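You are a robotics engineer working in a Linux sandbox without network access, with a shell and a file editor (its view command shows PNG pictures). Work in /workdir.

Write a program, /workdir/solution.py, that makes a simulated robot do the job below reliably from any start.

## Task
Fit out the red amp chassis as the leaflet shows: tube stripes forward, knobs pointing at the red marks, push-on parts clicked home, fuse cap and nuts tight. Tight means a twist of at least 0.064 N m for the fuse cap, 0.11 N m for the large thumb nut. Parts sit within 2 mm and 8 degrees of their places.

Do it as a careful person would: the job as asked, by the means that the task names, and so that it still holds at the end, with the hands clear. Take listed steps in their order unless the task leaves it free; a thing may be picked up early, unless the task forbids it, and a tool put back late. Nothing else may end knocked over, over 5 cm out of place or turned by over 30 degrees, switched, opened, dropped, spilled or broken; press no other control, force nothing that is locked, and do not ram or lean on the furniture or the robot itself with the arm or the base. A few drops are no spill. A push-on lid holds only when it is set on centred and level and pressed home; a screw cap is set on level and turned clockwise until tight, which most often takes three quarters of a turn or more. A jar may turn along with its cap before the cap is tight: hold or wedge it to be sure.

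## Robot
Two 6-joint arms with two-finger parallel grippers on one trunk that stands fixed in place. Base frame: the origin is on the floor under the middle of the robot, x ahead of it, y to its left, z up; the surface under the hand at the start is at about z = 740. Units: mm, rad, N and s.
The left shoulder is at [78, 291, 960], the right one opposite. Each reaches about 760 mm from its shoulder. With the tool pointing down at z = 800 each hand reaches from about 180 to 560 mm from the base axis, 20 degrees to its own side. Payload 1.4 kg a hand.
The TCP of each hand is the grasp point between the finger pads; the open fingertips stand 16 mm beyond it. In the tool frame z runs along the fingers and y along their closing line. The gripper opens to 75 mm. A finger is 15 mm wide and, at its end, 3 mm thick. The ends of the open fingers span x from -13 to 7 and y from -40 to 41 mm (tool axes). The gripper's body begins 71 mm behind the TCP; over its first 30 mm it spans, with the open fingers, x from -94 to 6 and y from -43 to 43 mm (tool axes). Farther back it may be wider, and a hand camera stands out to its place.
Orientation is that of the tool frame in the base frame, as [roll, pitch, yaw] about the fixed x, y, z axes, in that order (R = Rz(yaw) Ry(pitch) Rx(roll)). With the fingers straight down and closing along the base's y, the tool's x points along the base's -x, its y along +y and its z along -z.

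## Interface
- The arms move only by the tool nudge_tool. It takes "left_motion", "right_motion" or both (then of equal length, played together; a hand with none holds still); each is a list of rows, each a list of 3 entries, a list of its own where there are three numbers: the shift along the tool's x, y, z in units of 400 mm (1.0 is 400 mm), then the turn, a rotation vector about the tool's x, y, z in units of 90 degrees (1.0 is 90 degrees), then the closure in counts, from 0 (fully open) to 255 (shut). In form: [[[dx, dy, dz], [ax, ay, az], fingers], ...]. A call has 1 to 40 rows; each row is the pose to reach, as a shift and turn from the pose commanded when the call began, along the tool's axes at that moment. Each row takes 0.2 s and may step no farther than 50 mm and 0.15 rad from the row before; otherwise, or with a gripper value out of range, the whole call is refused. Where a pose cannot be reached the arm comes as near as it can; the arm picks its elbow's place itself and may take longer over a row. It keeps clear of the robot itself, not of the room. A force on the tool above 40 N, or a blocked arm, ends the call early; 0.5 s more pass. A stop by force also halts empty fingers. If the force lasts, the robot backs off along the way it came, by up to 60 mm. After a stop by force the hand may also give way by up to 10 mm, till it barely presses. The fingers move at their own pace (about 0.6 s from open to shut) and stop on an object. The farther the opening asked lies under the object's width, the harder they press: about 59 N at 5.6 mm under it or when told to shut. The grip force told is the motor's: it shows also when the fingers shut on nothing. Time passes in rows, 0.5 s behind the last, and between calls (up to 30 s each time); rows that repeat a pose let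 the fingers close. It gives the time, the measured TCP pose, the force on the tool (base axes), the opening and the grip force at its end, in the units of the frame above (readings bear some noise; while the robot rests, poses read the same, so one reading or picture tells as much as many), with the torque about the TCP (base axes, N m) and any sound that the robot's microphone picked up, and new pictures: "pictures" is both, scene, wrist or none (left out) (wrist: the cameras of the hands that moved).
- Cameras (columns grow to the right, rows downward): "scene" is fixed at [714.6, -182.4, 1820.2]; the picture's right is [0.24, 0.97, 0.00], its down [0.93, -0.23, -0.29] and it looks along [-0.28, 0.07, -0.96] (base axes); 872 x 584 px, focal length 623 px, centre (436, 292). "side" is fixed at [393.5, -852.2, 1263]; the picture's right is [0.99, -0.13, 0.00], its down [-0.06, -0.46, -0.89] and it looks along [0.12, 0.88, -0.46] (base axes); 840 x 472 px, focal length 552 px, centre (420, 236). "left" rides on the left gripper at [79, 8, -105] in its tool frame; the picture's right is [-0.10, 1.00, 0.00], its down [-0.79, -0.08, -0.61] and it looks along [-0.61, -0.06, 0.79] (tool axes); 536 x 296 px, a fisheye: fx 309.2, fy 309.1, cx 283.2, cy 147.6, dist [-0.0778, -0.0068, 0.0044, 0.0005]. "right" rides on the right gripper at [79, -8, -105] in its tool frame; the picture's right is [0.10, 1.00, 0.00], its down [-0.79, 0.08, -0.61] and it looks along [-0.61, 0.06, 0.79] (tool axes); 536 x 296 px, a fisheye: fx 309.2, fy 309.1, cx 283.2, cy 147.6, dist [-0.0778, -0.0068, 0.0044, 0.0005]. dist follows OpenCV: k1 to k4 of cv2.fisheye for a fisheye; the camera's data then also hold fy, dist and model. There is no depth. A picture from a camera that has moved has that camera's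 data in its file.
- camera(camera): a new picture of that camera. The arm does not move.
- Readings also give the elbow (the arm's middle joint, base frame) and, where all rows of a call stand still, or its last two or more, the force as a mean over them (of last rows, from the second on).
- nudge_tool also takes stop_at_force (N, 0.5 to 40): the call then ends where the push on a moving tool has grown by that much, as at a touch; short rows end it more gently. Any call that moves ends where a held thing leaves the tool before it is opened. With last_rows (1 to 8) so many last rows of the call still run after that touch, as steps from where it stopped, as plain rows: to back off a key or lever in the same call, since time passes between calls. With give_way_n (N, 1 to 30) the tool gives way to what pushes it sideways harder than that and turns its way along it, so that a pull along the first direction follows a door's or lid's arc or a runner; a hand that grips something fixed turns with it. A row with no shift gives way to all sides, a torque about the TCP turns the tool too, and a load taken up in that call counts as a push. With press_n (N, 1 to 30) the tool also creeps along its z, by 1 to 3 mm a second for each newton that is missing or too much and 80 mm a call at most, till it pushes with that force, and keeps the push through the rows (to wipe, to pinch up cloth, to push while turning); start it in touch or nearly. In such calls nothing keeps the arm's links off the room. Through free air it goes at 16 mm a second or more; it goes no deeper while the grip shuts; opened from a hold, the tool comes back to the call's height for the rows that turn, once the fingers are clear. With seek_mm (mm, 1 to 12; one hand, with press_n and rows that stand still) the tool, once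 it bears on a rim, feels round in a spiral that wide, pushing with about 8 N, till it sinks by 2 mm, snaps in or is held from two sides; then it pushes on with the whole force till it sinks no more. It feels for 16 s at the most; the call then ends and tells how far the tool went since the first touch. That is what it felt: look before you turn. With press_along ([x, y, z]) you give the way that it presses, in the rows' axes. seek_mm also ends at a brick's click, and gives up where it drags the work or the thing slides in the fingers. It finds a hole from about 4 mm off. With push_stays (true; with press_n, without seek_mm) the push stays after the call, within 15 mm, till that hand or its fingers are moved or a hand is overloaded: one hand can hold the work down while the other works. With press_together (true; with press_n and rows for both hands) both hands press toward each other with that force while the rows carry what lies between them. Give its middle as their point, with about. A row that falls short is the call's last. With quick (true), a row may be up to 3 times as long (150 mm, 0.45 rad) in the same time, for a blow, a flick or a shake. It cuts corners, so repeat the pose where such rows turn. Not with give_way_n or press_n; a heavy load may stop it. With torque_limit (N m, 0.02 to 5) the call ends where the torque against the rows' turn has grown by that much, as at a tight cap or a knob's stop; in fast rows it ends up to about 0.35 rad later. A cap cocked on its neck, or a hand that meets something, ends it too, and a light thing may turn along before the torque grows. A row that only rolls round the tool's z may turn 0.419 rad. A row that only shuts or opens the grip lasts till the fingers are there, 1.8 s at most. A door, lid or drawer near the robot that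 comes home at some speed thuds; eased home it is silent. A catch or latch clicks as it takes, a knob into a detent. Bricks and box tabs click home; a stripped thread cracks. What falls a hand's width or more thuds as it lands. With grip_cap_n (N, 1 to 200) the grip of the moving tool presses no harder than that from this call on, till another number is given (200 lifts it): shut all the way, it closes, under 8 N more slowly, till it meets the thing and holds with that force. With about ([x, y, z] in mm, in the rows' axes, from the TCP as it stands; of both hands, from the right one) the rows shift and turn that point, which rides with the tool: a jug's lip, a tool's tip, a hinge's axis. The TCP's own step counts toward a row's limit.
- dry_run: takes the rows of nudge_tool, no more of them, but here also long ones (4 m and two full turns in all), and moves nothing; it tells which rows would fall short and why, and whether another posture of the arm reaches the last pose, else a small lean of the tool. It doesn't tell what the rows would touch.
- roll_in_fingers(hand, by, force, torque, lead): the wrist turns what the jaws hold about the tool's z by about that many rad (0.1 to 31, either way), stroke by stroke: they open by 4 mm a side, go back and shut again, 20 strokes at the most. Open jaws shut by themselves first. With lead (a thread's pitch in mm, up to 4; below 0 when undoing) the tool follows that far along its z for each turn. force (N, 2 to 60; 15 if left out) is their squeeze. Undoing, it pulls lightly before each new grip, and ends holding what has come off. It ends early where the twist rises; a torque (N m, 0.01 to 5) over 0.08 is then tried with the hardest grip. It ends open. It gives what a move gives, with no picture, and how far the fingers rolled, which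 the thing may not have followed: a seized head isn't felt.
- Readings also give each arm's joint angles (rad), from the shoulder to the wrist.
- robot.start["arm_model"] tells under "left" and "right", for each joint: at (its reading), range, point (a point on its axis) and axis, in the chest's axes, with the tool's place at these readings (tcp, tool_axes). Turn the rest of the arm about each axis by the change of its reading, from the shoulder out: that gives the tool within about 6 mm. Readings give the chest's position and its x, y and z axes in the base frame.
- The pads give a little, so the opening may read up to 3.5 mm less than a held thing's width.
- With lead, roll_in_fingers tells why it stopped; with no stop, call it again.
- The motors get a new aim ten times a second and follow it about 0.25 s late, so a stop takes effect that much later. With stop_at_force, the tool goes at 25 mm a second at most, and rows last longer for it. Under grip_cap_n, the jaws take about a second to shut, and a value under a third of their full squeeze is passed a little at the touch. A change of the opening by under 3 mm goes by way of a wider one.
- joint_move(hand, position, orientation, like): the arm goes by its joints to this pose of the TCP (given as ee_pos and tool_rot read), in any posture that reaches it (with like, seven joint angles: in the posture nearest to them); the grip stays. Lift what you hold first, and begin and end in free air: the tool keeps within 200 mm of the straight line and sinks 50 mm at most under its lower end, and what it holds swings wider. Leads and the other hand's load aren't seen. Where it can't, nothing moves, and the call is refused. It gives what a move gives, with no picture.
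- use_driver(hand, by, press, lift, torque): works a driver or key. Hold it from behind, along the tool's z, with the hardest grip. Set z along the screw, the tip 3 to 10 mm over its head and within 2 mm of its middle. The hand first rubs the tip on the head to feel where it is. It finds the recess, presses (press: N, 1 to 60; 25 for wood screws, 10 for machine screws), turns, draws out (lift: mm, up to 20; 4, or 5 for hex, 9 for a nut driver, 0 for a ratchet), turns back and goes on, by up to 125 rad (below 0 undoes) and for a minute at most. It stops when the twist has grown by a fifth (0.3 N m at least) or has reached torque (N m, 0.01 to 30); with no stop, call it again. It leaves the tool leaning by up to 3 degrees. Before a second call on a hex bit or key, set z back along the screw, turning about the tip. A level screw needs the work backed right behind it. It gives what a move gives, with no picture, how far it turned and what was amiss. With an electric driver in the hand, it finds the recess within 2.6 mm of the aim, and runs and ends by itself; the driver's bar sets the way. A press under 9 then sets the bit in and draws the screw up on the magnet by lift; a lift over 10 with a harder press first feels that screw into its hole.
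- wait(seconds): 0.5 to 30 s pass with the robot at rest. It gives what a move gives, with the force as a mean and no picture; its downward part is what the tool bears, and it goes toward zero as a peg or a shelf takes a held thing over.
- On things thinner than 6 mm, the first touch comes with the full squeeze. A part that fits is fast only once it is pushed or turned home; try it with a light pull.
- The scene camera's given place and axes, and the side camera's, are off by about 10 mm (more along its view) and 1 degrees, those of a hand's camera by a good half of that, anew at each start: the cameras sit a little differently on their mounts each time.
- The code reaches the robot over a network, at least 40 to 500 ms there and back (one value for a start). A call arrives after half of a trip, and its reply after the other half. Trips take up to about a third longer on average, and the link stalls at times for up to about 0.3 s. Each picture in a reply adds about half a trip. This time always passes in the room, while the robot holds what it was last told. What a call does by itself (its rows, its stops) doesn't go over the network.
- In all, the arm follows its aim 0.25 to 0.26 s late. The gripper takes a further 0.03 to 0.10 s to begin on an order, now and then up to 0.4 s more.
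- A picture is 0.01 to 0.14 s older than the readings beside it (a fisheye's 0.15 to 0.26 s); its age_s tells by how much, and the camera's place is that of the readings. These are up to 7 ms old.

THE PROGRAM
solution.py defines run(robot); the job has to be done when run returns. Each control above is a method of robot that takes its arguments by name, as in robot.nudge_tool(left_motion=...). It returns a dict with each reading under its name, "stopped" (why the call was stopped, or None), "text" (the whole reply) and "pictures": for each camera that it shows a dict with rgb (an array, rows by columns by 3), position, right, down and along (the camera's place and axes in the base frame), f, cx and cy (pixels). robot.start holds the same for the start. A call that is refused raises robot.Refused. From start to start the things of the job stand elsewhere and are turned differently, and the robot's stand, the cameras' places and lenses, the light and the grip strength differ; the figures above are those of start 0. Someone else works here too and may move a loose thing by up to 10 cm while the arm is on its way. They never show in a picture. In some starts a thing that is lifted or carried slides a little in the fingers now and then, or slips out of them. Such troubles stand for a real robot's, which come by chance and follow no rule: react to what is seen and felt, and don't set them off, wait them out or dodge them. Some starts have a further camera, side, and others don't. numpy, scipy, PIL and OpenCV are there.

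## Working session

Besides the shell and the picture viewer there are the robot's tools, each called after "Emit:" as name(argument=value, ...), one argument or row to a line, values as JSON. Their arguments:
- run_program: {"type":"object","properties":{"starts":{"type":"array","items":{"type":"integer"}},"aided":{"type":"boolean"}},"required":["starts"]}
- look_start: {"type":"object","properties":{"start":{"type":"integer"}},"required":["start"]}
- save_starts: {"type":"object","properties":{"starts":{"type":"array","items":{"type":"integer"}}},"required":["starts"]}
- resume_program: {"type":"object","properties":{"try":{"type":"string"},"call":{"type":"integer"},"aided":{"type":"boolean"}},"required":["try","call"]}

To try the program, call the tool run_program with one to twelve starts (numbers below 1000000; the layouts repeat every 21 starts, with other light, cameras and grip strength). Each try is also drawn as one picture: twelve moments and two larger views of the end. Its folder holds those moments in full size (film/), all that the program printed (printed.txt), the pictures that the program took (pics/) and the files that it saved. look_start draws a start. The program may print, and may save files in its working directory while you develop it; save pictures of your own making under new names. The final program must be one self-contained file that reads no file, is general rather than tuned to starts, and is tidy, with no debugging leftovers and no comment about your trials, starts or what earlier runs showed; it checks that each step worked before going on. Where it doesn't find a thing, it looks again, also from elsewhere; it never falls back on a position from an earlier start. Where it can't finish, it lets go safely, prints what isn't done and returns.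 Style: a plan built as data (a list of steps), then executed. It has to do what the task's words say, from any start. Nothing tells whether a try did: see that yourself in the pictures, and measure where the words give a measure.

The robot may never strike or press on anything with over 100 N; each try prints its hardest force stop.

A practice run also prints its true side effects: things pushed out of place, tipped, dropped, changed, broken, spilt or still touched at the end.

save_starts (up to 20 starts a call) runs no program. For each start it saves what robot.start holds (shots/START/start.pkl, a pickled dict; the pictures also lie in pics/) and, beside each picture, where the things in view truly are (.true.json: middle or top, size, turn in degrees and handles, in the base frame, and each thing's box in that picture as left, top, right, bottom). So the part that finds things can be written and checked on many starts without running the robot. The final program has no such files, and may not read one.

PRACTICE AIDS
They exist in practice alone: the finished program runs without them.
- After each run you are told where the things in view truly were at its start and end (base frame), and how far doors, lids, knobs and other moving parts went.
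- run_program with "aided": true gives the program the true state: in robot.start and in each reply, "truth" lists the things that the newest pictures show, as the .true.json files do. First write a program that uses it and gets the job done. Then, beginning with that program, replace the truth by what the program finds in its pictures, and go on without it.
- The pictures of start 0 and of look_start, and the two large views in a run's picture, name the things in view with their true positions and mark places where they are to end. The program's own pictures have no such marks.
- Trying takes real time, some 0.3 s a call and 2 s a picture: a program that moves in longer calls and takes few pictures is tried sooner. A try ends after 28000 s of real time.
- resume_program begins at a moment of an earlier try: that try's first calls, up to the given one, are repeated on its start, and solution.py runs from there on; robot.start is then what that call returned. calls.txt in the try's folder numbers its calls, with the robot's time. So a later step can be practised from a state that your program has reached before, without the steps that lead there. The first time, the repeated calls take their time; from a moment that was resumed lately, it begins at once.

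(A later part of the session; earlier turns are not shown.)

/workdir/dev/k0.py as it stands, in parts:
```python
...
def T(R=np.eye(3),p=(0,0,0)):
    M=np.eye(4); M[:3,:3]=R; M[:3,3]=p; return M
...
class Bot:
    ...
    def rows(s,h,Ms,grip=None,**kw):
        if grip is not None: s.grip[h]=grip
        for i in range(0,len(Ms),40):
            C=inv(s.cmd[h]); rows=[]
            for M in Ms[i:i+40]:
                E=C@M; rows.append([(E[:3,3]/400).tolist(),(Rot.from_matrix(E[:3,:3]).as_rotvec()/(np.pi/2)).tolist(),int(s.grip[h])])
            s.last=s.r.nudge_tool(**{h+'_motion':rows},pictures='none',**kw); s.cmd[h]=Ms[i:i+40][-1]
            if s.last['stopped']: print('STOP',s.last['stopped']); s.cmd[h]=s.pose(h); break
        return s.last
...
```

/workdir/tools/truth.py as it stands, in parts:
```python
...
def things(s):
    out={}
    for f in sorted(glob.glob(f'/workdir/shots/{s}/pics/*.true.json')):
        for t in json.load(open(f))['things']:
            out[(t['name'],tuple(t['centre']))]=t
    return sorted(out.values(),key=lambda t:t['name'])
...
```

View /workdir/v/a.png

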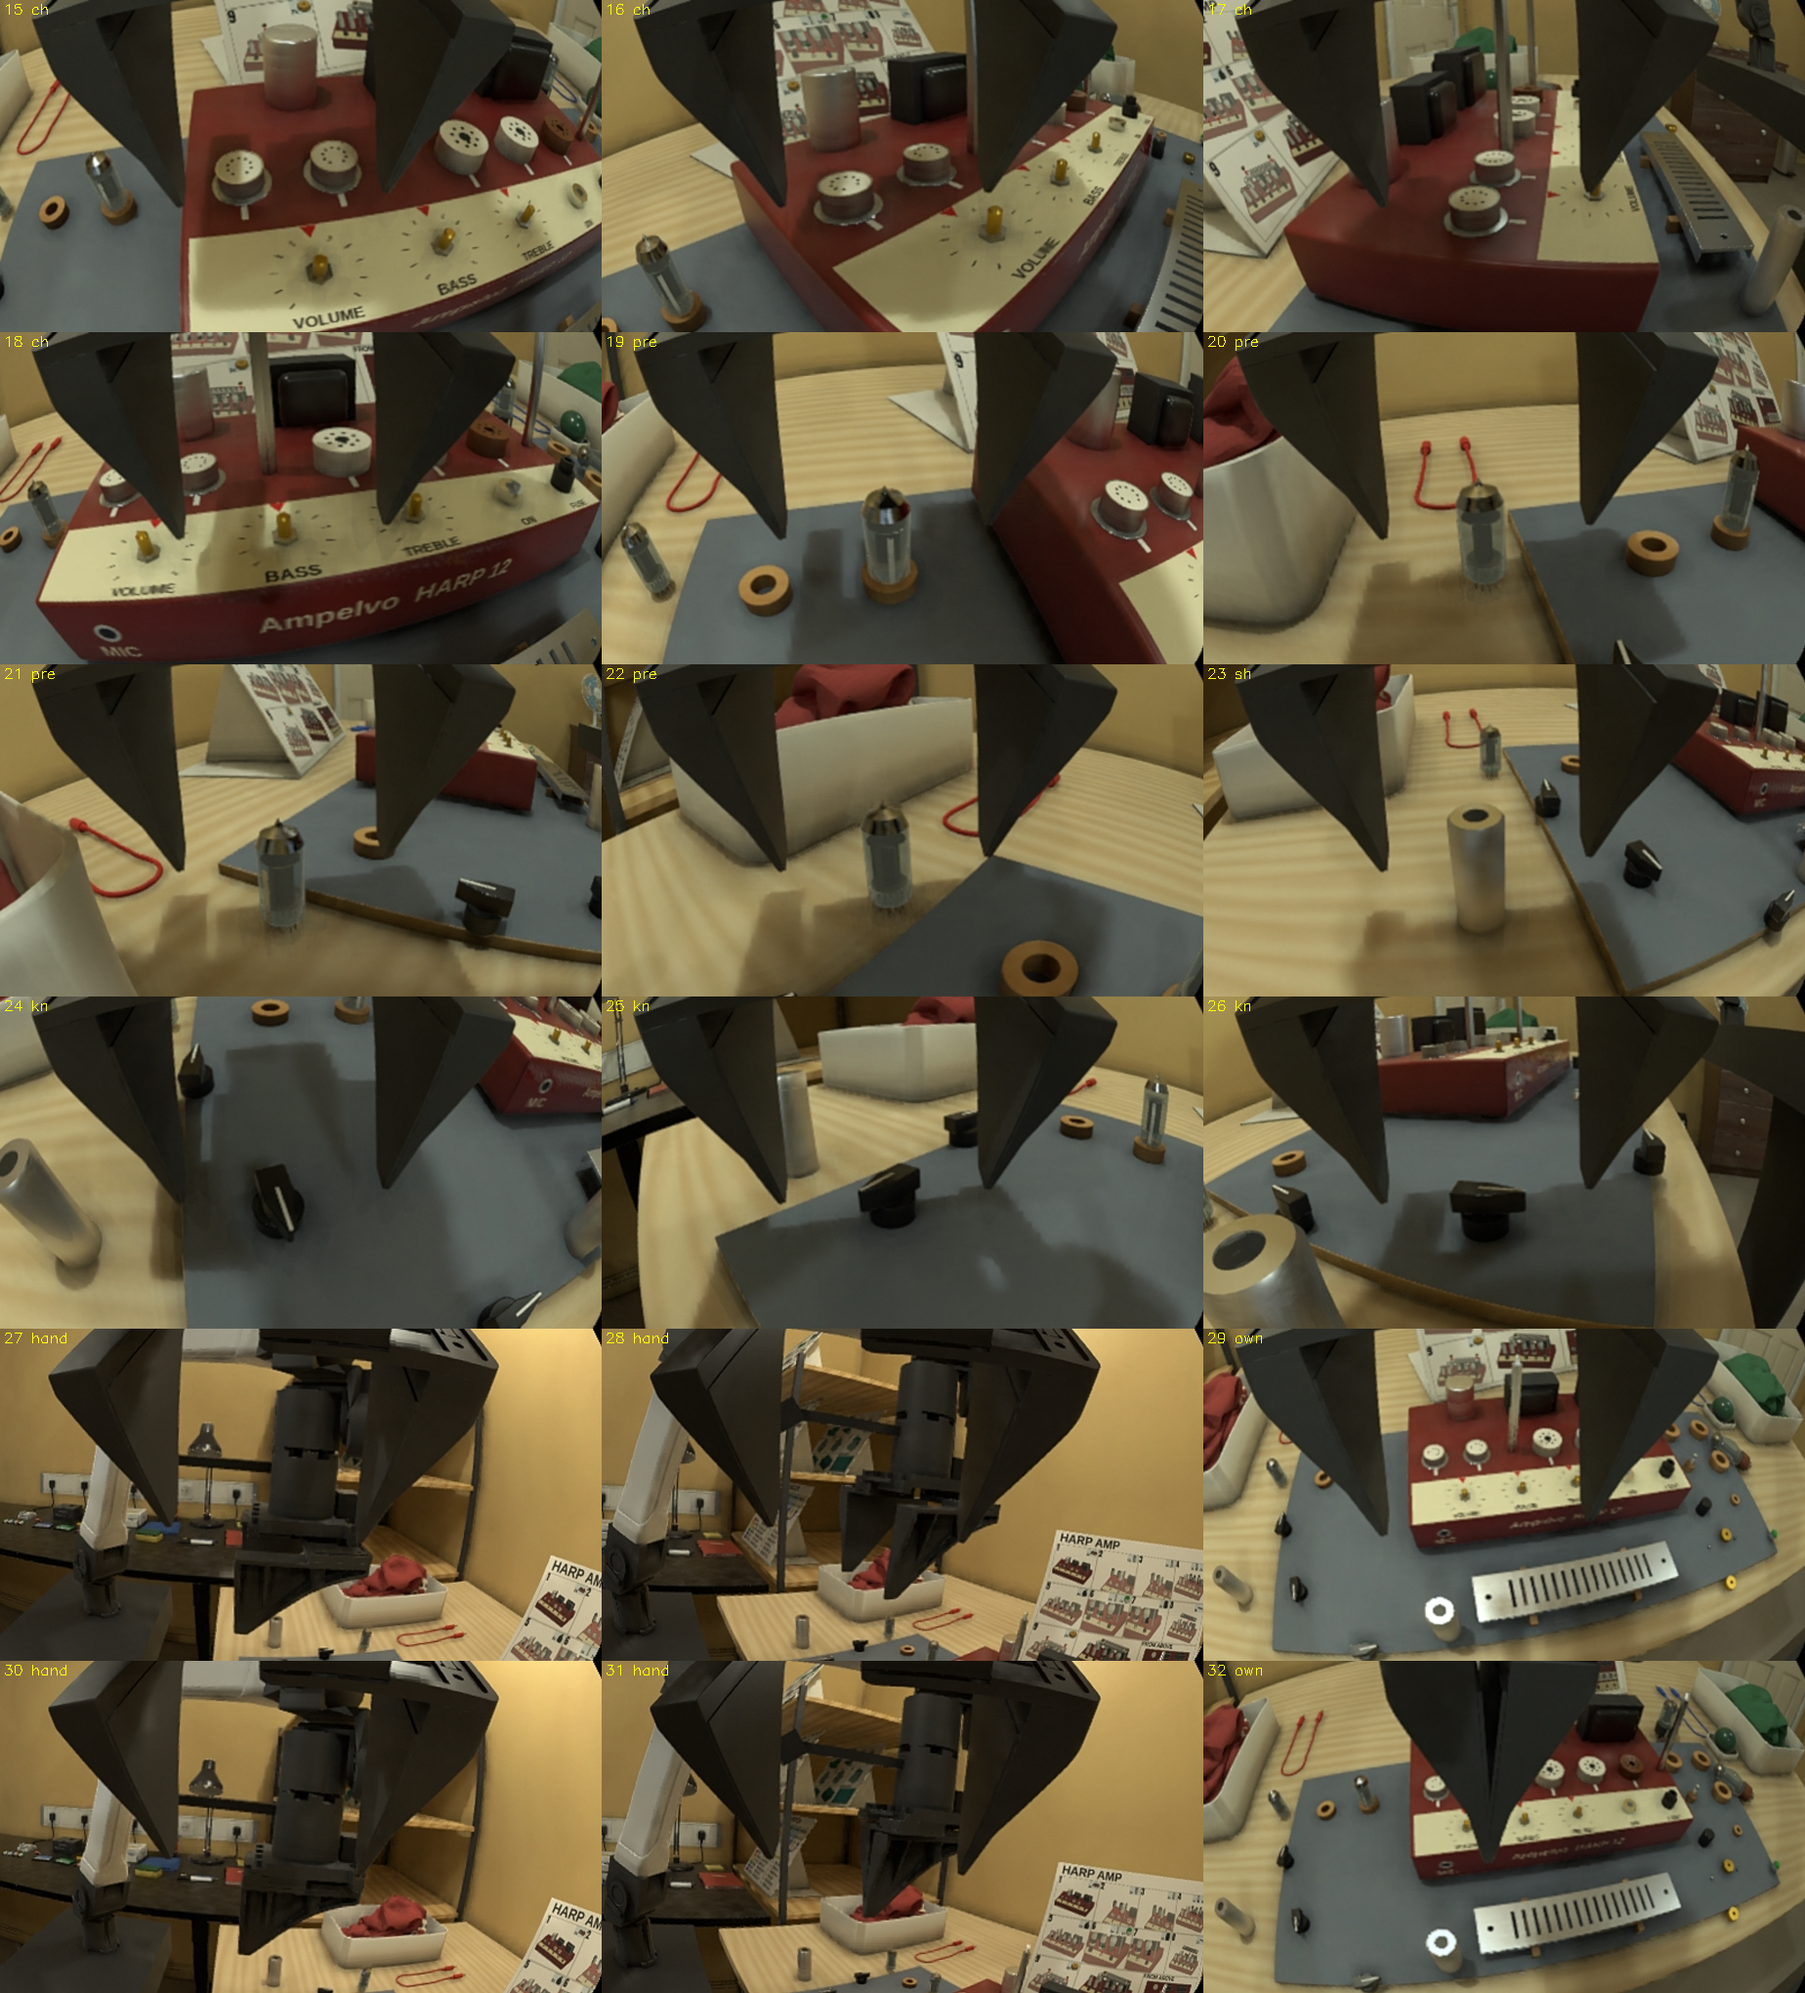

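```bash
cd /workdir; python3 - <<'E'
import pickle,cv2,numpy as np
L=pickle.load(open('runs/004_start0/log.pkl','rb'))
def crop(k,x,y,w,h,s,g=1.0):
    im=L[k]['pic']['rgb'][::-1,::-1,::-1][y:y+h,x:x+w]
    im=(255*(im/255.)**g).astype(np.uint8)
    return cv2.resize(im,None,fx=s,fy=s,interpolation=cv2.INTER_LANCZOS4)
a=np.hstack([crop(27,150,30,200,250,3,0.5),crop(28,150,0,220,250,3,0.5),crop(31,150,0,200,250,3,.5)])
b=np.hstack([crop(19,222,130,60,120,5,.7),crop(20,220,125,60,120,5,.7),crop(11,208,125,60,120,5,.7),crop(26,213,140,80,120,5,.5),crop(10,200,130,70,120,5,.7),crop(7,215,130,42,120,5,.7)])
cv2.imwrite('v/a.png',np.vstack([a,b]))
E
```

```text
(no output)
```

View /workdir/v/a.png

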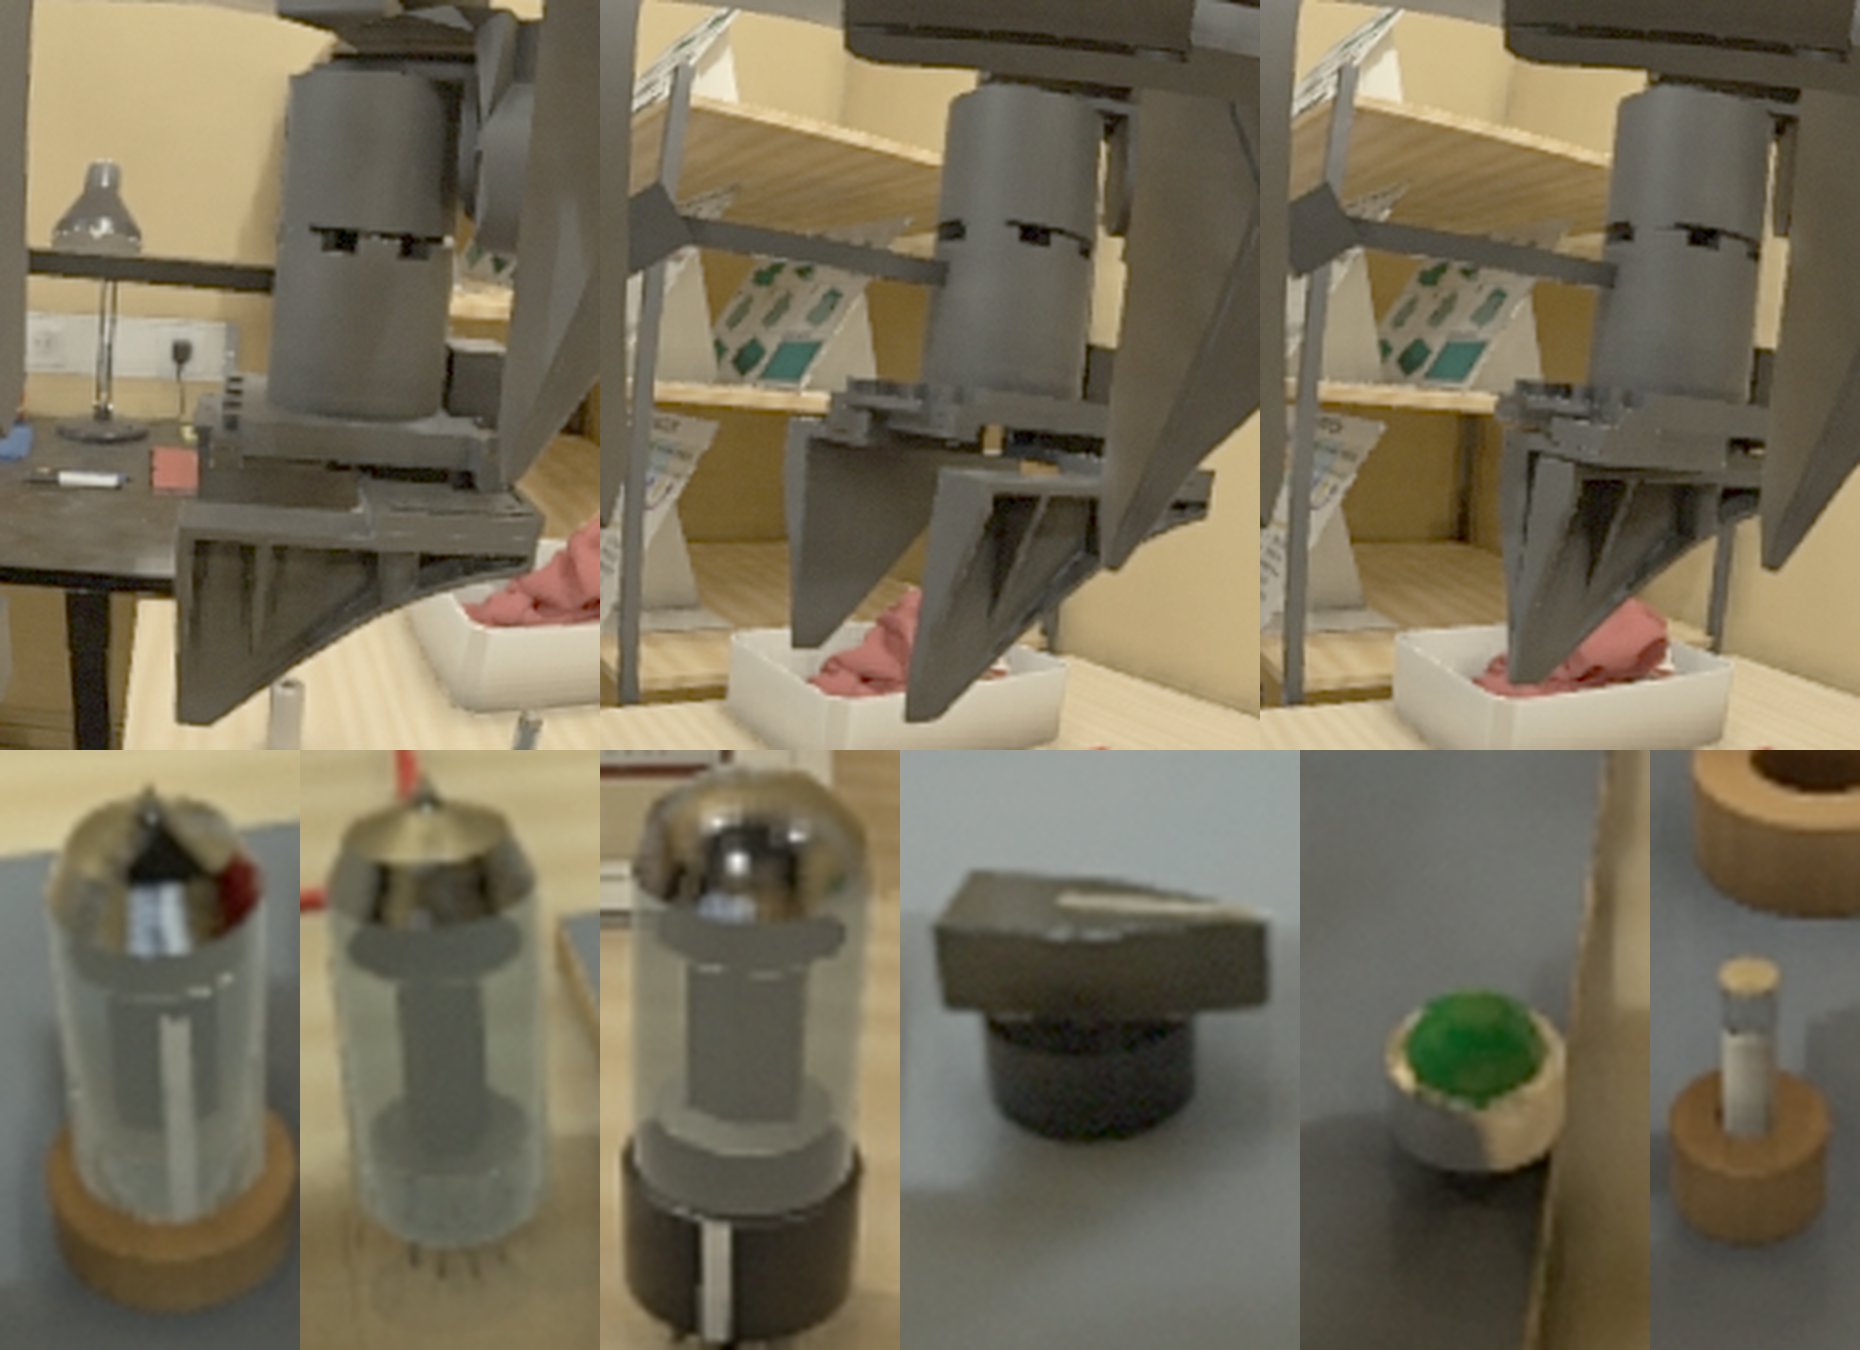

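```bash
cd /workdir; cat > dev/g0.py <<'E'
from k0 import *
import cv2
class Pic:
    def __init__(s,p):
        s.rgb=p['rgb']; R=np.array([p['right'],p['down'],p['along']],float).T; u,_,v=np.linalg.svd(R)
        s.M=T(u@v,p['position']); s.M0=s.M.copy(); s.f=p['f']; s.c=np.array([p['cx'],p['cy']]); s.k=p.get('dist')
    def px(s,P,M=None):
        M=s.M if M is None else M
        return s.cpx((np.asarray(P,float)-M[:3,3])@M[:3,:3])
    def cpx(s,X):
        if s.k is None: return X[...,:2]/X[...,2:]*s.f+s.c
        r=np.hypot(X[...,0],X[...,1])+1e-9; t=np.arctan2(r,X[...,2]); t2=np.minimum(t*t,2.5); k=s.k
        return X[...,:2]*(s.f*t*(1+t2*(k[0]+t2*(k[1]+t2*(k[2]+t2*k[3]))))/r)[...,None]+s.c
    def cray(s,uv):
        x=(np.asarray(uv,float)-s.c)/s.f
        if s.k is None: d=np.concatenate([x,np.ones_like(x[...,:1])],-1); return d/np.linalg.norm(d,axis=-1,keepdims=True)
        r=np.linalg.norm(x,axis=-1)+1e-12; t=r.copy(); k=s.k
        for _ in range(8): t2=t*t; t=r/(1+t2*(k[0]+t2*(k[1]+t2*(k[2]+t2*k[3]))))
        return np.concatenate([x*(np.sin(t)/r)[...,None],np.cos(t)[...,None]],-1)
    def ray(s,uv): return s.cray(uv)@s.M[:3,:3].T
    def hit(s,uv,z):
        d=s.ray(uv); return s.M[:3,3]+d*((z-s.M[2,3])/d[...,2:])
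    def ortho(s,x0,x1,y0,y1,z,res):
        X,Y=np.meshgrid(np.arange(x1,x0,-res),np.arange(y1,y0,-res),indexing='ij')
        uv=s.px(np.stack([X,Y,np.full_like(X,z,dtype=float)],-1)).astype(np.float32)
        return cv2.remap(s.rgb,uv[...,0],uv[...,1],cv2.INTER_CUBIC)
E
cd dev; python3 - <<'E'
from g0 import *
from scipy.optimize import least_squares
st=pickle.load(open('../shots/0/start.pkl','rb'))
A=Pic(st['pictures']['scene']); B=Pic(st['pictures']['side'])
a=lambda x,y:((x+.5)/3-.5+270,(y+.5)/3-.5+170)
b=lambda x,y:((x+.5)/4-.5+260,(y+.5)/4-.5+150)
pts={'c_fr':(a(408,390),b(403,585)),'c_br':(a(485,726),b(893,553)),'c_fl':(a(985,253),b(370,215)),
'm_fr':(a(58,309),b(54,1122)),'m_fl':(a(1199,45),b(164,177)),'m_br':(a(160,843),b(1068,1025)),
'k1':(a(902,313),b(429,242)),'k2':(a(798,338),b(437,297)),'k3':(a(695,363),b(445,359)),'jw':(a(580,393),b(454,439)),'fu':(a(476,416),b(465,492)),
'o1':(a(757,453),b(573,325)),'o2':(a(660,476),b(588,383)),'o3':(a(558,501),b(604,452)),'p1':(a(865,382),b(562,55)),'p2':(a(466,480),b(625,252)),'can':(a(976,536),b(708,168)),
'r1':(a(352,681),b(811,756)),'r2':(a(220,715),b(859,895)),'r3':(a(194,583),b(636,914)),'r4':(a(187,457),b(407,931)),'r5':(a(324,553),b(607,782)),'pin1':(a(335,323),b(230,768)),'pin2':(a(236,348),b(226,880)),'nut':(a(288,239),b(60,810)),'cap':(a(329,415),b(386,739)),'g1':(a(493,264),b(214,572)),'g2':(a(823,187),b(225,341)),'n1':(a(981,400),b(541,212)),'n2':(a(899,421),b(552,255))}
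known={'c_fr':(415,-175,None),'c_br':(605,-175,None),'c_fl':(415,165,None),'m_fr':(None,None,749),'m_fl':(None,None,749),'m_br':(None,None,749),'p1':(None,None,933),'p2':(None,None,933),'nut':(290,-221,751),'cap':(407,-220,772),'r5':(485,-240,None),'g1':(343,None,772),'g2':(343,None,772)}
N=list(pts)
def un(x): return A.M0@T(Rot.from_rotvec(x[:3]).as_matrix(),x[3:6]),B.M0@T(Rot.from_rotvec(x[6:9]).as_matrix(),x[9:12]),x[12:].reshape(-1,3)
def f(x):
    Ma,Mb,P=un(x); r=[(A.px(P,Ma)-[pts[n][0] for n in N]).ravel(),(B.px(P,Mb)-[pts[n][1] for n in N]).ravel(),x[:3]*30,x[6:9]*30,x[3:6]/30,x[9:12]/30]
    r.append([P[N.index(n)][i]-v[i] for n,v in known.items() for i in range(3) if v[i] is not None])
    return np.concatenate(r)
s=least_squares(f,np.r_[np.zeros(12),np.array([A.hit(pts[n][0],780) for n in N]).ravel()],x_scale='jac')
Ma,Mb,P=un(s.x); print(np.abs(s.fun).max(),s.x[:12].round(3))
for n,p in zip(N,P): print(n,(p-[510,-5,0]).round(1))
A.M=Ma
for n,u,z in [('r6',a(1247,425),759),('m_bl',a(1387,537),749),('pan_br',a(434,478),797),('pan_bl',a(1007,341),797),('pan_fr',a(414,390),797),('pan_fl',a(979,256),797)]: print(n,(A.hit(u,z)-[510,-5,0]).round(1))
pickle.dump((Ma,Mb),open('/tmp/cams0.pkl','wb'))
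E
```

```text
0.883287739458865 [-1.2000e-02 -5.0000e-03 -4.0000e-03 -8.2360e+00 -1.3545e+01  1.0816e+01
 -6.0000e-03  1.6000e-02 -1.3000e-02  6.5670e+00 -2.4260e+00 -1.6434e+01]
c_fr [ -94.6 -169.5  807.4]
c_br [  94.8 -170.   807.6]
c_fl [-94.9 170.  805. ]
m_fr [-210.1 -359.8  748.9]
m_fl [-209.8  361.2  748.9]
m_br [ 108.9 -359.5  749. ]
k1 [-68.4 109.7 817. ]
k2 [-68.2  49.1 817.5]
k3 [-68.3 -10.3 816.8]
jw [-68.2 -76.2 814.5]
fu [ -67.2 -135.6  825.1]
o1 [-10.    8.1 820.8]
o2 [-10.1 -46.7 821.3]
o3 [ -10.3 -103.8  820.9]
p1 [ -9.9  47.9 933. ]
p2 [  -9.5 -152.9  932.9]
can [ 66.2 100.1 853.9]
r1 [  49.7 -236.   766.1]
r2 [  50.3 -311.   766.6]
r3 [ -25.2 -310.6  766.4]
r4 [-100.1 -301.   758.6]
r5 [ -25.1 -235.3  760.9]
pin1 [-160.6 -200.3  752.3]
pin2 [-160.4 -260.6  751.5]
nut [-220.1 -216.   751.1]
cap [-102.7 -215.1  771.8]
g1 [-167.2 -101.1  772.3]
g2 [-167.1  101.   772.1]
n1 [-10.3 136.9 817.6]
n2 [-10.   89.9 816.3]
r6 [ 29.8 300.8 759. ]
m_bl [110.6 360.4 749. ]
pan_br [ -44.7 -165.5  797. ]
pan_bl [-43.7 168.5 797. ]
pan_fr [ -96.8 -164.8  797. ]
pan_fl [-96.3 168.9 797. ]
```

```bash
cd /workdir/dev; cat > e0.py <<'E'
from g0 import *
COL=dict(red=(110,35,28),cream=(190,175,115),white=(205,190,150),brown=(105,58,32),mat=(85,88,88),ring=(175,115,58),wood=(185,150,90),black=(25,22,18),mark=(190,40,25),ink=(90,80,55),side=(120,108,80),dside=(60,35,22),rside=(110,70,32),hole=(45,28,15),dred=(70,20,15),steel=(150,135,105))
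def lg(c): return np.log(np.asarray(c,np.float32)+12)
def pack(P,Tn,B,a,b,w=0):
    P=np.atleast_2d(P); n=len(P); o=np.zeros((n,13)); o[:,:3]=P; o[:,3:6]=Tn; o[:,6:9]=B; o[:,9:12]=lg(COL[a])-lg(COL[b]); o[:,12]=w; return o
def seg(p,q,B,a,b,step=6,w=0):
    p,q=np.array(p,float),np.array(q,float); l=np.linalg.norm(q-p); n=max(1,int(round(l/step))); t=(np.arange(n)+.5)/n
    return pack(p+t[:,None]*(q-p),(q-p)/l,B,a,b,w)
def circ(x,y,z,r,a,b,n=20):
    t=np.arange(n)*2*np.pi/n; u=np.c_[np.cos(t),np.sin(t),0*t]
    return pack([x,y,z]+r*u,np.c_[-u[:,1],u[:,0],0*t],-u,a,b)
def prep(p):
    if not hasattr(p,'L'): p.L=lg(p.rgb); p.Lb=cv2.GaussianBlur(p.L,(0,0),2); p.Ls=cv2.GaussianBlur(p.L,(0,0),0.6)
def at(I,uv):
    sh=uv.shape[:-1]; u=uv.reshape(len(uv),-1,2).astype(np.float32)
    return cv2.remap(I,u,None,cv2.INTER_LINEAR,borderMode=cv2.BORDER_REPLICATE).reshape(sh+I.shape[2:])
def frame(p,S,M):
    u=p.px(S[:,:3],M); t=p.px(S[:,:3]+S[:,3:6]*.2,M)-u; b=(p.px(S[:,:3]+S[:,6:9]*.2,M)-u)*5
    n=np.c_[-t[:,1],t[:,0]]; n/=np.linalg.norm(n,axis=1,keepdims=True)+1e-9; k=(n*b).sum(1); n*=np.sign(k)[:,None]
    return u,n,np.abs(k)
def fingermask(p,h):
    m=np.zeros(p.rgb.shape[:2],np.uint8)
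    if p.k is None: return m
    for s in(1,-1):
        for poly in ([(7,37,16),(-6,37,16),(-50,37,-28),(-94,37,-50),(-94,37,-71),(7,37,-71),(7,41,16),(7,60,-35),(7,66,-60),(-50,60,-40)],[(8,0,-60),(8,66,-60),(-94,66,-60),(-94,0,-60),(8,0,-90),(8,66,-90)]):
            u=p.px(np.array(poly)*[1,s,1],CAM[h]); cv2.fillConvexPoly(m,cv2.convexHull(u.astype(np.int32)),1)
    m=cv2.dilate(m,np.ones((41,41),np.uint8))
    return cv2.dilate(m&(p.rgb.max(2)<85)&(p.rgb[...,0]<p.rgb[...,1]*1.35),np.ones((7,7),np.uint8))
def visible(p,S,M):
    u,n,k=frame(p,S,M); H,W=p.rgb.shape[:2]
    ok=(u[:,0]>3)&(u[:,0]<W-4)&(u[:,1]>3)&(u[:,1]<H-4)&((S[:,:3]-M[:3,3])@M[:3,2]>20)&(k>0.25)
    ui=np.clip(u,0,[W-1,H-1]).astype(int); return ok&(p.mask[ui[:,1],ui[:,0]]==0)
def coarse(p,S,rng=48):
    prep(p); best=(-1,None); S=S[S[:,12]==0]
    S=S[(S[:,:3]-p.M[:3,3])@p.M[:3,2]>20]
    g=np.arange(-rng,rng+1,4.)/p.f; H,W=p.rgb.shape[:2]
    u,n,k=frame(p,S,p.M); X=(S[:,:3]-p.M[:3,3])@p.M[:3,:3]; d=S[:,9:12]/(S[:,9:12]**2).sum(1,keepdims=True)
    w=np.array(np.meshgrid(g,g,np.arange(-6,6.1,1.5)*D if p.k is not None else [-D,0,D])).reshape(3,-1).T; R=Rot.from_rotvec(w).as_matrix()
    U=p.cpx(np.einsum('ni,kij->knj',X,R))
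    r=((at(p.Lb,U+3*n)-at(p.Lb,U-3*n))*d).sum(-1); ok=(U[...,0]>0)&(U[...,0]<W)&(U[...,1]>0)&(U[...,1]<H)
    sc=(np.clip(r,0,.7)*ok).sum(1); p.M=p.M@T(R[sc.argmax()])
def match(p,S,M,L):
    u,n,k=frame(p,S,M); t=np.arange(-L-4,L+4.01,.5); pr=at(p.Ls,u[:,None]+t[None,:,None]*n[:,None])
    d=S[:,9:12]; m=np.linalg.norm(d,axis=1); v=(pr*(d/m[:,None]**2)[:,None]).sum(-1)
    step=v[:,10:-6]-v[:,6:-10]; wide=(S[:,12]*k>2.2)[:,None]
    ridge=v[:,8:-8]-np.where(wide,np.maximum(v[:,:-16],v[:,16:])*.5+.25*(v[:,:-16]+v[:,16:]),.5*(v[:,4:-12]+v[:,12:-4]))
    ridge=np.where(wide,(v[:,7:-9]+v[:,9:-7]+v[:,8:-8])/3-.5*(v[:,:-16]+v[:,16:]),ridge)
    r=np.where(S[:,12:13]>0,ridge,step); t=t[8:-8]
    pk=(r[:,1:-1]>=r[:,:-2])&(r[:,1:-1]>r[:,2:]); sc=np.where(pk,np.minimum(r[:,1:-1],.5)*(1-.5*(t[1:-1]/L)**2),-1); j=sc.argmax(1)+1; i=np.arange(len(S))
    a,b,c=r[i,j-1],r[i,j],r[i,j+1]; off=t[j]+.25*(a-c)/np.minimum(a-2*b+c,-1e-6)
    return u+off[:,None]*n,n,np.where(sc.max(1)>.08,np.minimum(b/.3,1),0)
def exp6(x): return T(Rot.from_rotvec(x[:3]).as_matrix(),x[3:])
def refine(p,S0,Ls=(8,6,4,3,2,2)):
    prep(p)
    for L in Ls:
        S=S0[visible(p,S0,p.M)]
        if len(S)<10: return 0,0,9
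        q,n,w=match(p,S,p.M,L)
        for it in range(4):
            f=lambda x:((p.px(S[:,:3],p.M@exp6(x))-q)*n).sum(1)
            r=f(np.zeros(6)); J=np.array([(f(e*1e-4)-r)/1e-4 for e in np.eye(6)]).T; W=w/(1+(r/(L*.2))**2)
            E=inv(p.M0)@p.M; x0=np.r_[Rot.from_matrix(E[:3,:3]).as_rotvec(),E[:3,3]]; Pr=np.diag(1/np.r_[[.06]*3,[10.]*3]**2)*(L*.5)**2
            p.M=p.M@exp6(-np.linalg.solve(J.T@(J*W[:,None])+Pr,J.T@(W*r)+Pr@x0))
    g=(w>0)&(np.abs(r)<1); return len(S),int(g.sum()),float(np.sqrt(np.mean(r[g]**2)))
def draw(p,S,s=3,M=None):
    M=p.M if M is None else M
    im=cv2.resize(p.rgb[:,:,::-1],None,fx=s,fy=s,interpolation=cv2.INTER_CUBIC)
    for u in (p.px(S[visible(p,S,M),:3],M)+.5)*s-.5: cv2.circle(im,(int(u[0]*16),int(u[1]*16)),16,(0,255,0),-1,cv2.LINE_AA,4)
    return im
E
cat > ba1.py <<'E'
from e0 import *
G=dict(zt=807.,px0=-93.,px1=-45.,py=167.,sx=-10.,o1=8.,o2=-47.,o3=-104.,zo=821.,ro=17.,n1=137.,n2=90.,zn=818.,rn=11.5,zr=766.,rr=20.,ri=10.)
def model(G,c=(510,-5)):
    g=type('g',(),G); z=g.zt; S=[]
    S+=[seg((g.px0,-g.py,z),(g.px0,g.py,z),(1,0,0),'cream','red'),seg((g.px1,-g.py,z),(g.px1,g.py,z),(-1,0,0),'cream','red')]
    S+=[seg((g.px0,s*g.py,z),(g.px1,s*g.py,z),(0,-s,0),'cream','red',4) for s in(1,-1)]
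    S+=[circ(g.sx,y,g.zo,g.ro,'white','dside') for y in(g.o1,g.o2)]+[circ(g.sx,y,g.zn,g.rn,'white','dside') for y in(g.n1,g.n2)]
    for x,y in[(50,-235),(50,-310),(-25,-310)]: S+=[circ(x,y,g.zr,g.ri,'hole','ring',12)]
    S+=[seg((-210,-360,749),(-210,360,749),(1,0,0),'mat','wood',20),seg((110,-360,749),(110,360,749),(-1,0,0),'mat','wood',20)]+[seg((-210,s*360,749),(110,s*360,749),(0,-s,0),'mat','wood',15) for s in(1,-1)]
    S=np.vstack(S); S[:,:2]+=c; return S
if __name__=='__main__':
    L=pickle.load(open('../runs/004_start0/log.pkl','rb')); S=model(G); out={}
    for k in [0,1,2,3,15,16,17,18,29,13,14,7,19]:
        p=Pic(L[k]['pic']); p.mask=fingermask(p,L[k]['cam']); coarse(p,S); r=refine(p,S); E=inv(p.M0)@p.M
        print(k,r,(Rot.from_matrix(p.M[:3,:3]@p.M0[:3,:3].T).as_rotvec()/D).round(1),(p.M-p.M0)[:3,3].round(1)); out[k]=p
    pickle.dump({k:p.M for k,p in out.items()},open('/tmp/M4.pkl','wb'))
    a=np.hstack([out[15].ortho(410,530,20,170,807,.2),out[0].ortho(410,530,-180,20,807,.2)])
    b=np.hstack([out[15].ortho(475,525,60,160,818,.125),out[0].ortho(475,525,-129,-10,821,.125)])[:,:1750]
    cv2.imwrite('../v/a.png',np.vstack([a,b])[:,:,::-1])
E
time python3 ba1.py
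```

```text
0 (254, 143, 0.4624788415224191) [-0.2 -0.5  0.7] [  0.6 -13.   -2.4]
1 (210, 97, 0.4168198751950811) [-0.7  0.3 -1.3] [ 2.7 -4.4  3.3]
2 (176, 101, 0.4353245127089546) [-0.2 -0.8  0.9] [ -0.  -11.5  -3. ]
3 (153, 84, 0.299118734251271) [-0.1 -2.1 -0.2] [ 3.5 -2.5  6.1]
15 (223, 102, 0.39659435945293026) [ 2.9  1.  -1.5] [ 2.5  1.7 -3.3]
16 (175, 93, 0.33787545840750277) [4.9 2.2 0.1] [ 3.1 -5.3  4.3]
17 (196, 91, 0.3897618857675179) [ 2.9 -0.4 -2.8] [ 5.6 -6.8  0.1]
18 (197, 89, 0.3324806969119422) [ 1.6  1.9 -3.6] [ 1.8  6.6 -3. ]
29 (258, 174, 0.44221730276305155) [ 0.4  2.9 -3.1] [21.3  7.3 -7. ]
13 (112, 84, 0.46220374941626663) [-1.5  1.1 -0.4] [13.1 -1.7  1.1]
14 (106, 89, 0.2776401111781807) [-0.4  2.   0.1] [15.4  1.4  5.6]
7 (85, 60, 0.29937520836123555) [-0.5  0.1  0.3] [ 3.  -8.6 -0.4]
19 (92, 51, 0.33215240380654515) [ 2.8  2.3 -0.2] [2.1 4.5 0.6]
real	0m11.230s
user	0m6.925s
sys	0m4.863s
```

View /workdir/v/a.png

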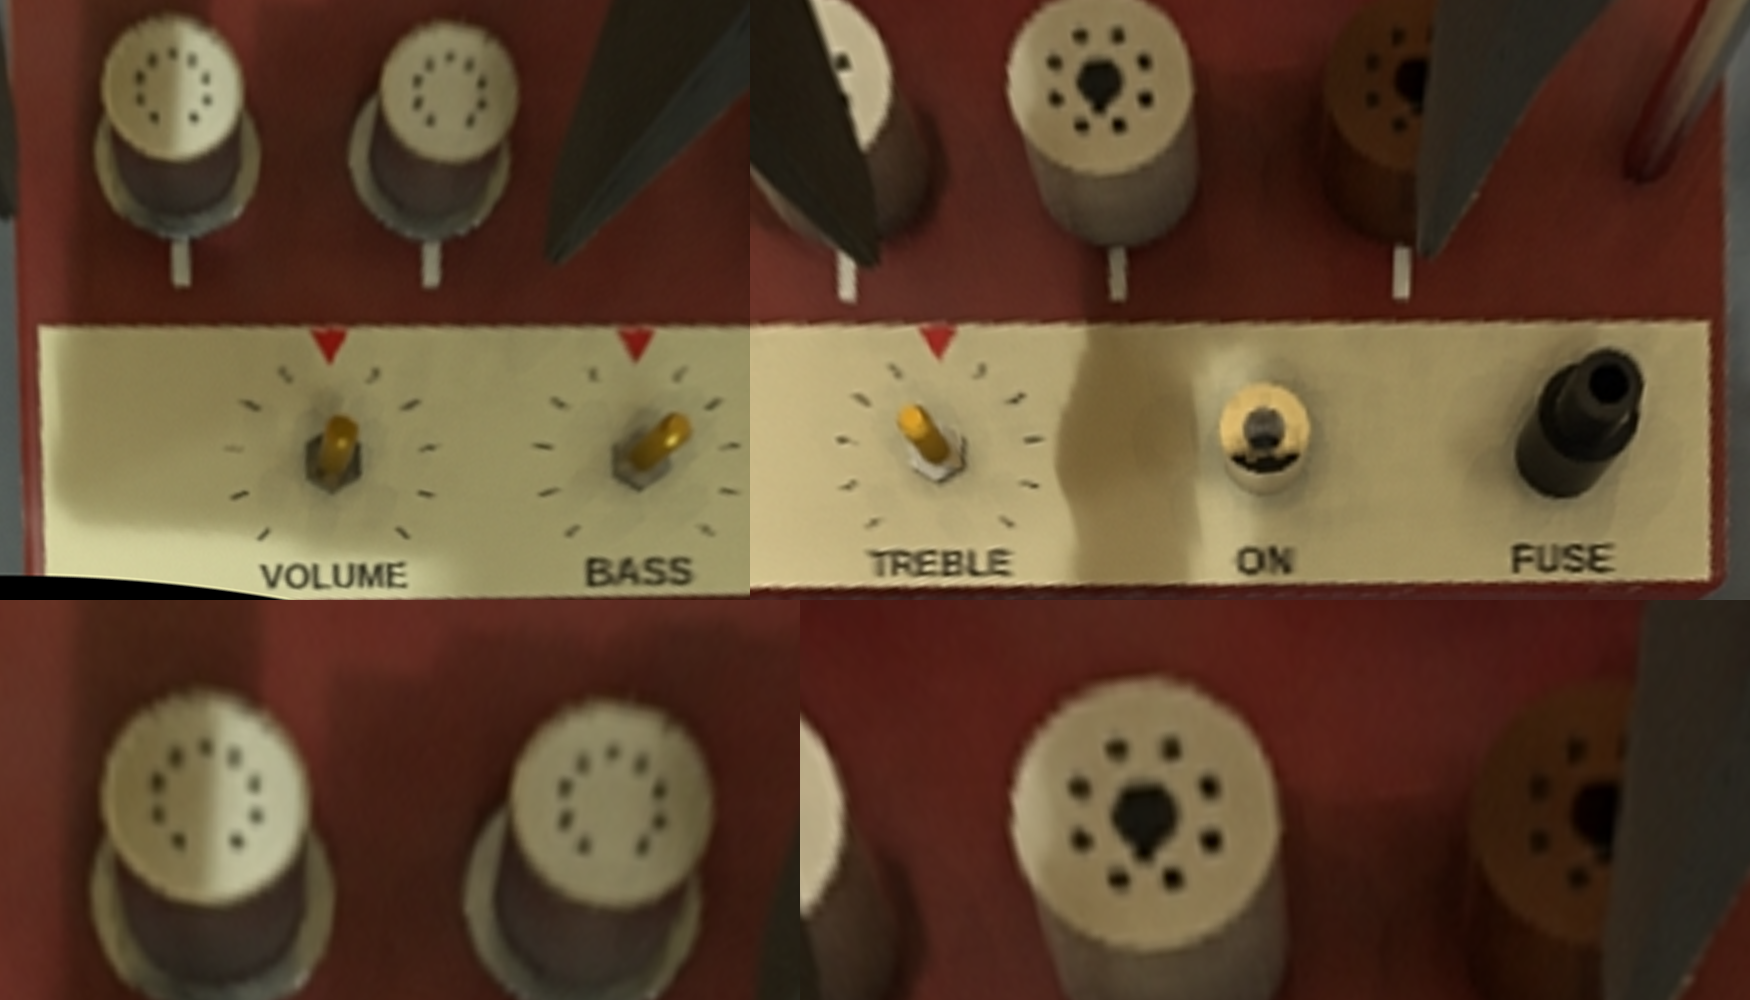

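```bash
cd /workdir/dev; cat > ba2.py <<'E'
import os; os.environ['OPENBLAS_NUM_THREADS']='1'
from e0 import *
import sys; sys.path.insert(0,'../tools'); from truth import things
G=dict(zt=806.,px0=-93.,px1=-43.,py=166.,sx=-10.,o1=8.,o2=-47.,o3=-104.,zo=821.,ro=18.,ro3=18.,n1=137.,n2=90.,zn=818.,rn=13.,zr=766.,rr=20.,ri=10.,kx=-68.,k1=110.,k2=50.,k3=-10.,ta=27.,tr=19.5,tw=3.5,tl=7.,mo0=-29.,mo1=-39.,mn0=-25.,mn1=-35.,rh=8.7,rk=4.2,rx=50.,ry1=-235.,ry2=-310.,rx3=-25.,qx=30.,qy=300.,qz=759.,qr=14.,qi=6.5,mx0=-210.,mx1=110.,my=360.,df=0.,dcx=0.,dcy=0.,dk=0.)
def model(G,c=(510,-5)):
    g=type('g',(),G); z=g.zt; S=[]
    S+=[seg((g.px0,-160,z),(g.px0,160,z),(1,0,0),'cream','red',8),seg((g.px1,-160,z),(g.px1,160,z),(-1,0,0),'cream','red',8)]
    S+=[seg((-90,s*g.py,z),(-46,s*g.py,z),(0,-s,0),'cream','red',4) for s in(1,-1)]
    S+=[circ(g.sx,y,g.zo,g.ro,'white','dside') for y in(g.o1,g.o2)]+[circ(g.sx,y,g.zn,g.rn,'white','dside') for y in(g.n1,g.n2)]
    for y in(g.o1,g.o2,g.o3):
        S+=[circ(g.sx,y,g.zo,g.rk,'black','white',8)[[0,1,2,3,5,6,7]]]
        for a in np.arange(8)*45*D+22.5*D:
            for b in(0,1): S+=[pack([g.sx+g.rh*np.cos(a),y+g.rh*np.sin(a),g.zo],(b,1-b,0),(1-b,b,0),'ink','white',1.2)]
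    for y,a,b in[(y,g.mo0,g.mo1) for y in(g.o1,g.o2,g.o3)]+[(y,g.mn0,g.mn1) for y in(g.n1,g.n2)]:
        S+=[pack([[x,y,z] for x in(-30,-32,-34)],(1,0,0),(0,1,0),'white','red',1.6),pack([b,y,z],(0,1,0),(1,0,0),'white','red')]
    for y in(g.k1,g.k2,g.k3):
        for i in(-5,-4,-3,-2,-1,1,2,3,4,5):
            a=i*g.ta*D; u=np.array([np.cos(a),np.sin(a),0]); S+=[pack(np.array([g.kx,y,z])+g.tr*u,u,(-u[1],u[0],0),'ink','cream',.4)]
        for s in(1,-1):
            p,q=np.array((g.px1,y+s*g.tw,z)),np.array((g.px1-g.tl,y,z)); S+=[pack([p+(q-p)*t for t in(.3,.6)],(q-p)/8,(0,-s,0),'mark','cream')]
    for x,y in[(g.rx,g.ry1),(g.rx,g.ry2),(g.rx3,g.ry2)]: S+=[circ(x,y,g.zr,g.ri,'hole','ring',12),circ(x,y,g.zr,g.rr,'ring','rside',12)]
    S+=[circ(g.qx,g.qy,g.qz,g.qi,'hole','ring',8),circ(g.qx,g.qy,g.qz,g.qr,'ring','rside',12)]
    S+=[pack([(x,y,749) for y in range(-350,351,20)],(0,1,0),(s,0,0),'mat','wood') for x,s in((g.mx0,1),(g.mx1,-1))]+[pack([(x,s*g.my,749) for x in range(-200,101,15)],(1,0,0),(0,-s,0),'mat','wood') for s in(1,-1)]
    S=np.vstack(S); S[:,:2]+=c; return S
if __name__=='__main__':
    L=pickle.load(open('../runs/004_start0/log.pkl','rb')); P=[]; M4=pickle.load(open('/tmp/M4.pkl','rb'))
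    for k in M4:
        p=Pic(L[k]['pic']); p.mask=fingermask(p,L[k]['cam']); p.M=M4[k]; p.ch=(510,-5); p.n=k; P.append(p)
    for s in [0,2,6,10,12,14,18,20,21,26,27,33,39,36,5,16]:
        st=pickle.load(open(f'../shots/{s}/start.pkl','rb')); c=things(s)[0]['centre'][:2]
        for n in('scene','side','left','right'):
            p=Pic(st['pictures'][n]); p.mask=fingermask(p,n); p.ch=c; p.n=(s,n); S=model(G,c); coarse(p,S,48 if p.k is not None else 28); r=refine(p,S)
            if r[1]>100 and r[1]>.4*r[0]: P.append(p); del p.L,p.Lb; p.L=None
    print(len(P)); K=list(G); k0=np.array([-0.0778,-0.0068,0.0044,0.0005])
    def intr(p,G):
        if p.k is not None: p.f=309.2+G['df']; p.c=np.array([283.2+G['dcx'],147.6+G['dcy']]); p.k=k0+[G['dk']*.01,0,0,0]
    for L in(4,3,3,2,2,2,2,2):
        H=np.eye(len(K))*1e-3; b=np.zeros(len(K)); Ms=[model(G,(0,0))]+[model({**G,k:G[k]+.01},(0,0)) for k in K]; tot=[]
        for k in('mx0','mx1','my'): H[K.index(k),K.index(k)]=1e4
        for p in P:
            intr(p,G); o=np.r_[p.ch,0]; S0=model(G,p.ch); refine(p,S0,(L,)); v=visible(p,S0,p.M); S=S0[v]; q,n,w=match(p,S,p.M,L)
            f=lambda X,M:((p.px(X,M)-q)*n).sum(1); r=f(S[:,:3],p.M)
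            Jp=np.array([(f(S[:,:3],p.M@exp6(e*1e-4))-r)/1e-4 for e in np.eye(6)]).T; Jg=[]
            for k,m in zip(K,Ms[1:]): intr(p,{**G,k:G[k]+.01}); Jg.append((f(m[v,:3]+o,p.M)-r)/.01)
            intr(p,G); Jg=np.array(Jg).T; W=w/(1+(r/(L*.2))**2)*(1 if isinstance(p.n,int) else .3)
            A=inv(Jp.T@(Jp*W[:,None])+np.eye(6)*1e-3); B=Jg.T@(Jp*W[:,None]); H+=Jg.T@(Jg*W[:,None])-B@A@B.T; b+=Jg.T@(W*r)-B@A@(Jp.T@(W*r)); tot+=list(r[(w>0)&(abs(r)<1)])
        for k,d in zip(K,np.linalg.solve(H,b)): G[k]-=d
        print(len(tot),np.std(tot))
    print({k:round(float(v),2) for k,v in G.items()}); print(dict(zip(K,(np.sqrt(np.diag(inv(H)))*.4).round(2).tolist())))
    pickle.dump((G,{p.n:p.M for p in P}),open('/tmp/ba2.pkl','wb'))
    cv2.imwrite('../v/a.png',np.vstack([draw(P[i],model(G),3) for i in(0,4)]))
E
time python3 ba2.py
```

```text
73
18699 0.4855466590732542
21280 0.3612886836930417
21727 0.31913148391262325
21785 0.3111049376074713
21822 0.30989682571029786
21834 0.3071702570381408
21839 0.3073845456598366
21867 0.308404449753309
{'zt': 807.73, 'px0': -93.82, 'px1': -41.39, 'py': 164.89, 'sx': -9.74, 'o1': 7.78, 'o2': -46.08, 'o3': -102.92, 'zo': 822.36, 'ro': 16.83, 'ro3': 18.0, 'n1': 137.63, 'n2': 89.72, 'zn': 819.28, 'rn': 11.85, 'zr': 767.05, 'rr': 18.88, 'ri': 9.95, 'kx': -68.05, 'k1': 109.67, 'k2': 49.68, 'k3': -10.16, 'ta': 26.66, 'tr': 20.31, 'tw': 4.25, 'tl': 7.46, 'mo0': -29.0, 'mo1': -37.12, 'mn0': -25.0, 'mn1': -34.28, 'rh': 8.73, 'rk': 3.6, 'rx': 49.68, 'ry1': -234.4, 'ry2': -308.89, 'rx3': -24.79, 'qx': 29.76, 'qy': 299.37, 'qz': 760.93, 'qr': 13.74, 'qi': 6.72, 'mx0': -210.01, 'mx1': 110.01, 'my': 359.99, 'df': -0.91, 'dcx': 0.53, 'dcy': 0.36, 'dk': 0.38}
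{'zt': 0.11, 'px0': 0.06, 'px1': 0.06, 'py': 0.05, 'sx': 0.07, 'o1': 0.06, 'o2': 0.05, 'o3': 0.05, 'zo': 0.11, 'ro': 0.03, 'ro3': 12.65, 'n1': 0.06, 'n2': 0.06, 'zn': 0.11, 'rn': 0.02, 'zr': 0.1, 'rr': 0.03, 'ri': 0.03, 'kx': 0.12, 'k1': 0.07, 'k2': 0.08, 'k3': 0.07, 'ta': 0.08, 'tr': 12.64, 'tw': 0.13, 'tl': 0.28, 'mo0': 12.65, 'mo1': 0.1, 'mn0': 12.65, 'mn1': 0.11, 'rh': 0.04, 'rk': 0.04, 'rx': 0.08, 'ry1': 0.08, 'ry2': 0.08, 'rx3': 0.08, 'qx': 0.11, 'qy': 0.12, 'qz': 0.14, 'qr': 0.07, 'qi': 0.09, 'mx0': 0.0, 'mx1': 0.0, 'my': 0.0, 'df': 0.27, 'dcx': 0.33, 'dcy': 0.19, 'dk': 0.07}
real	0m47.207s
user	0m32.938s
sys	0m16.424s
```

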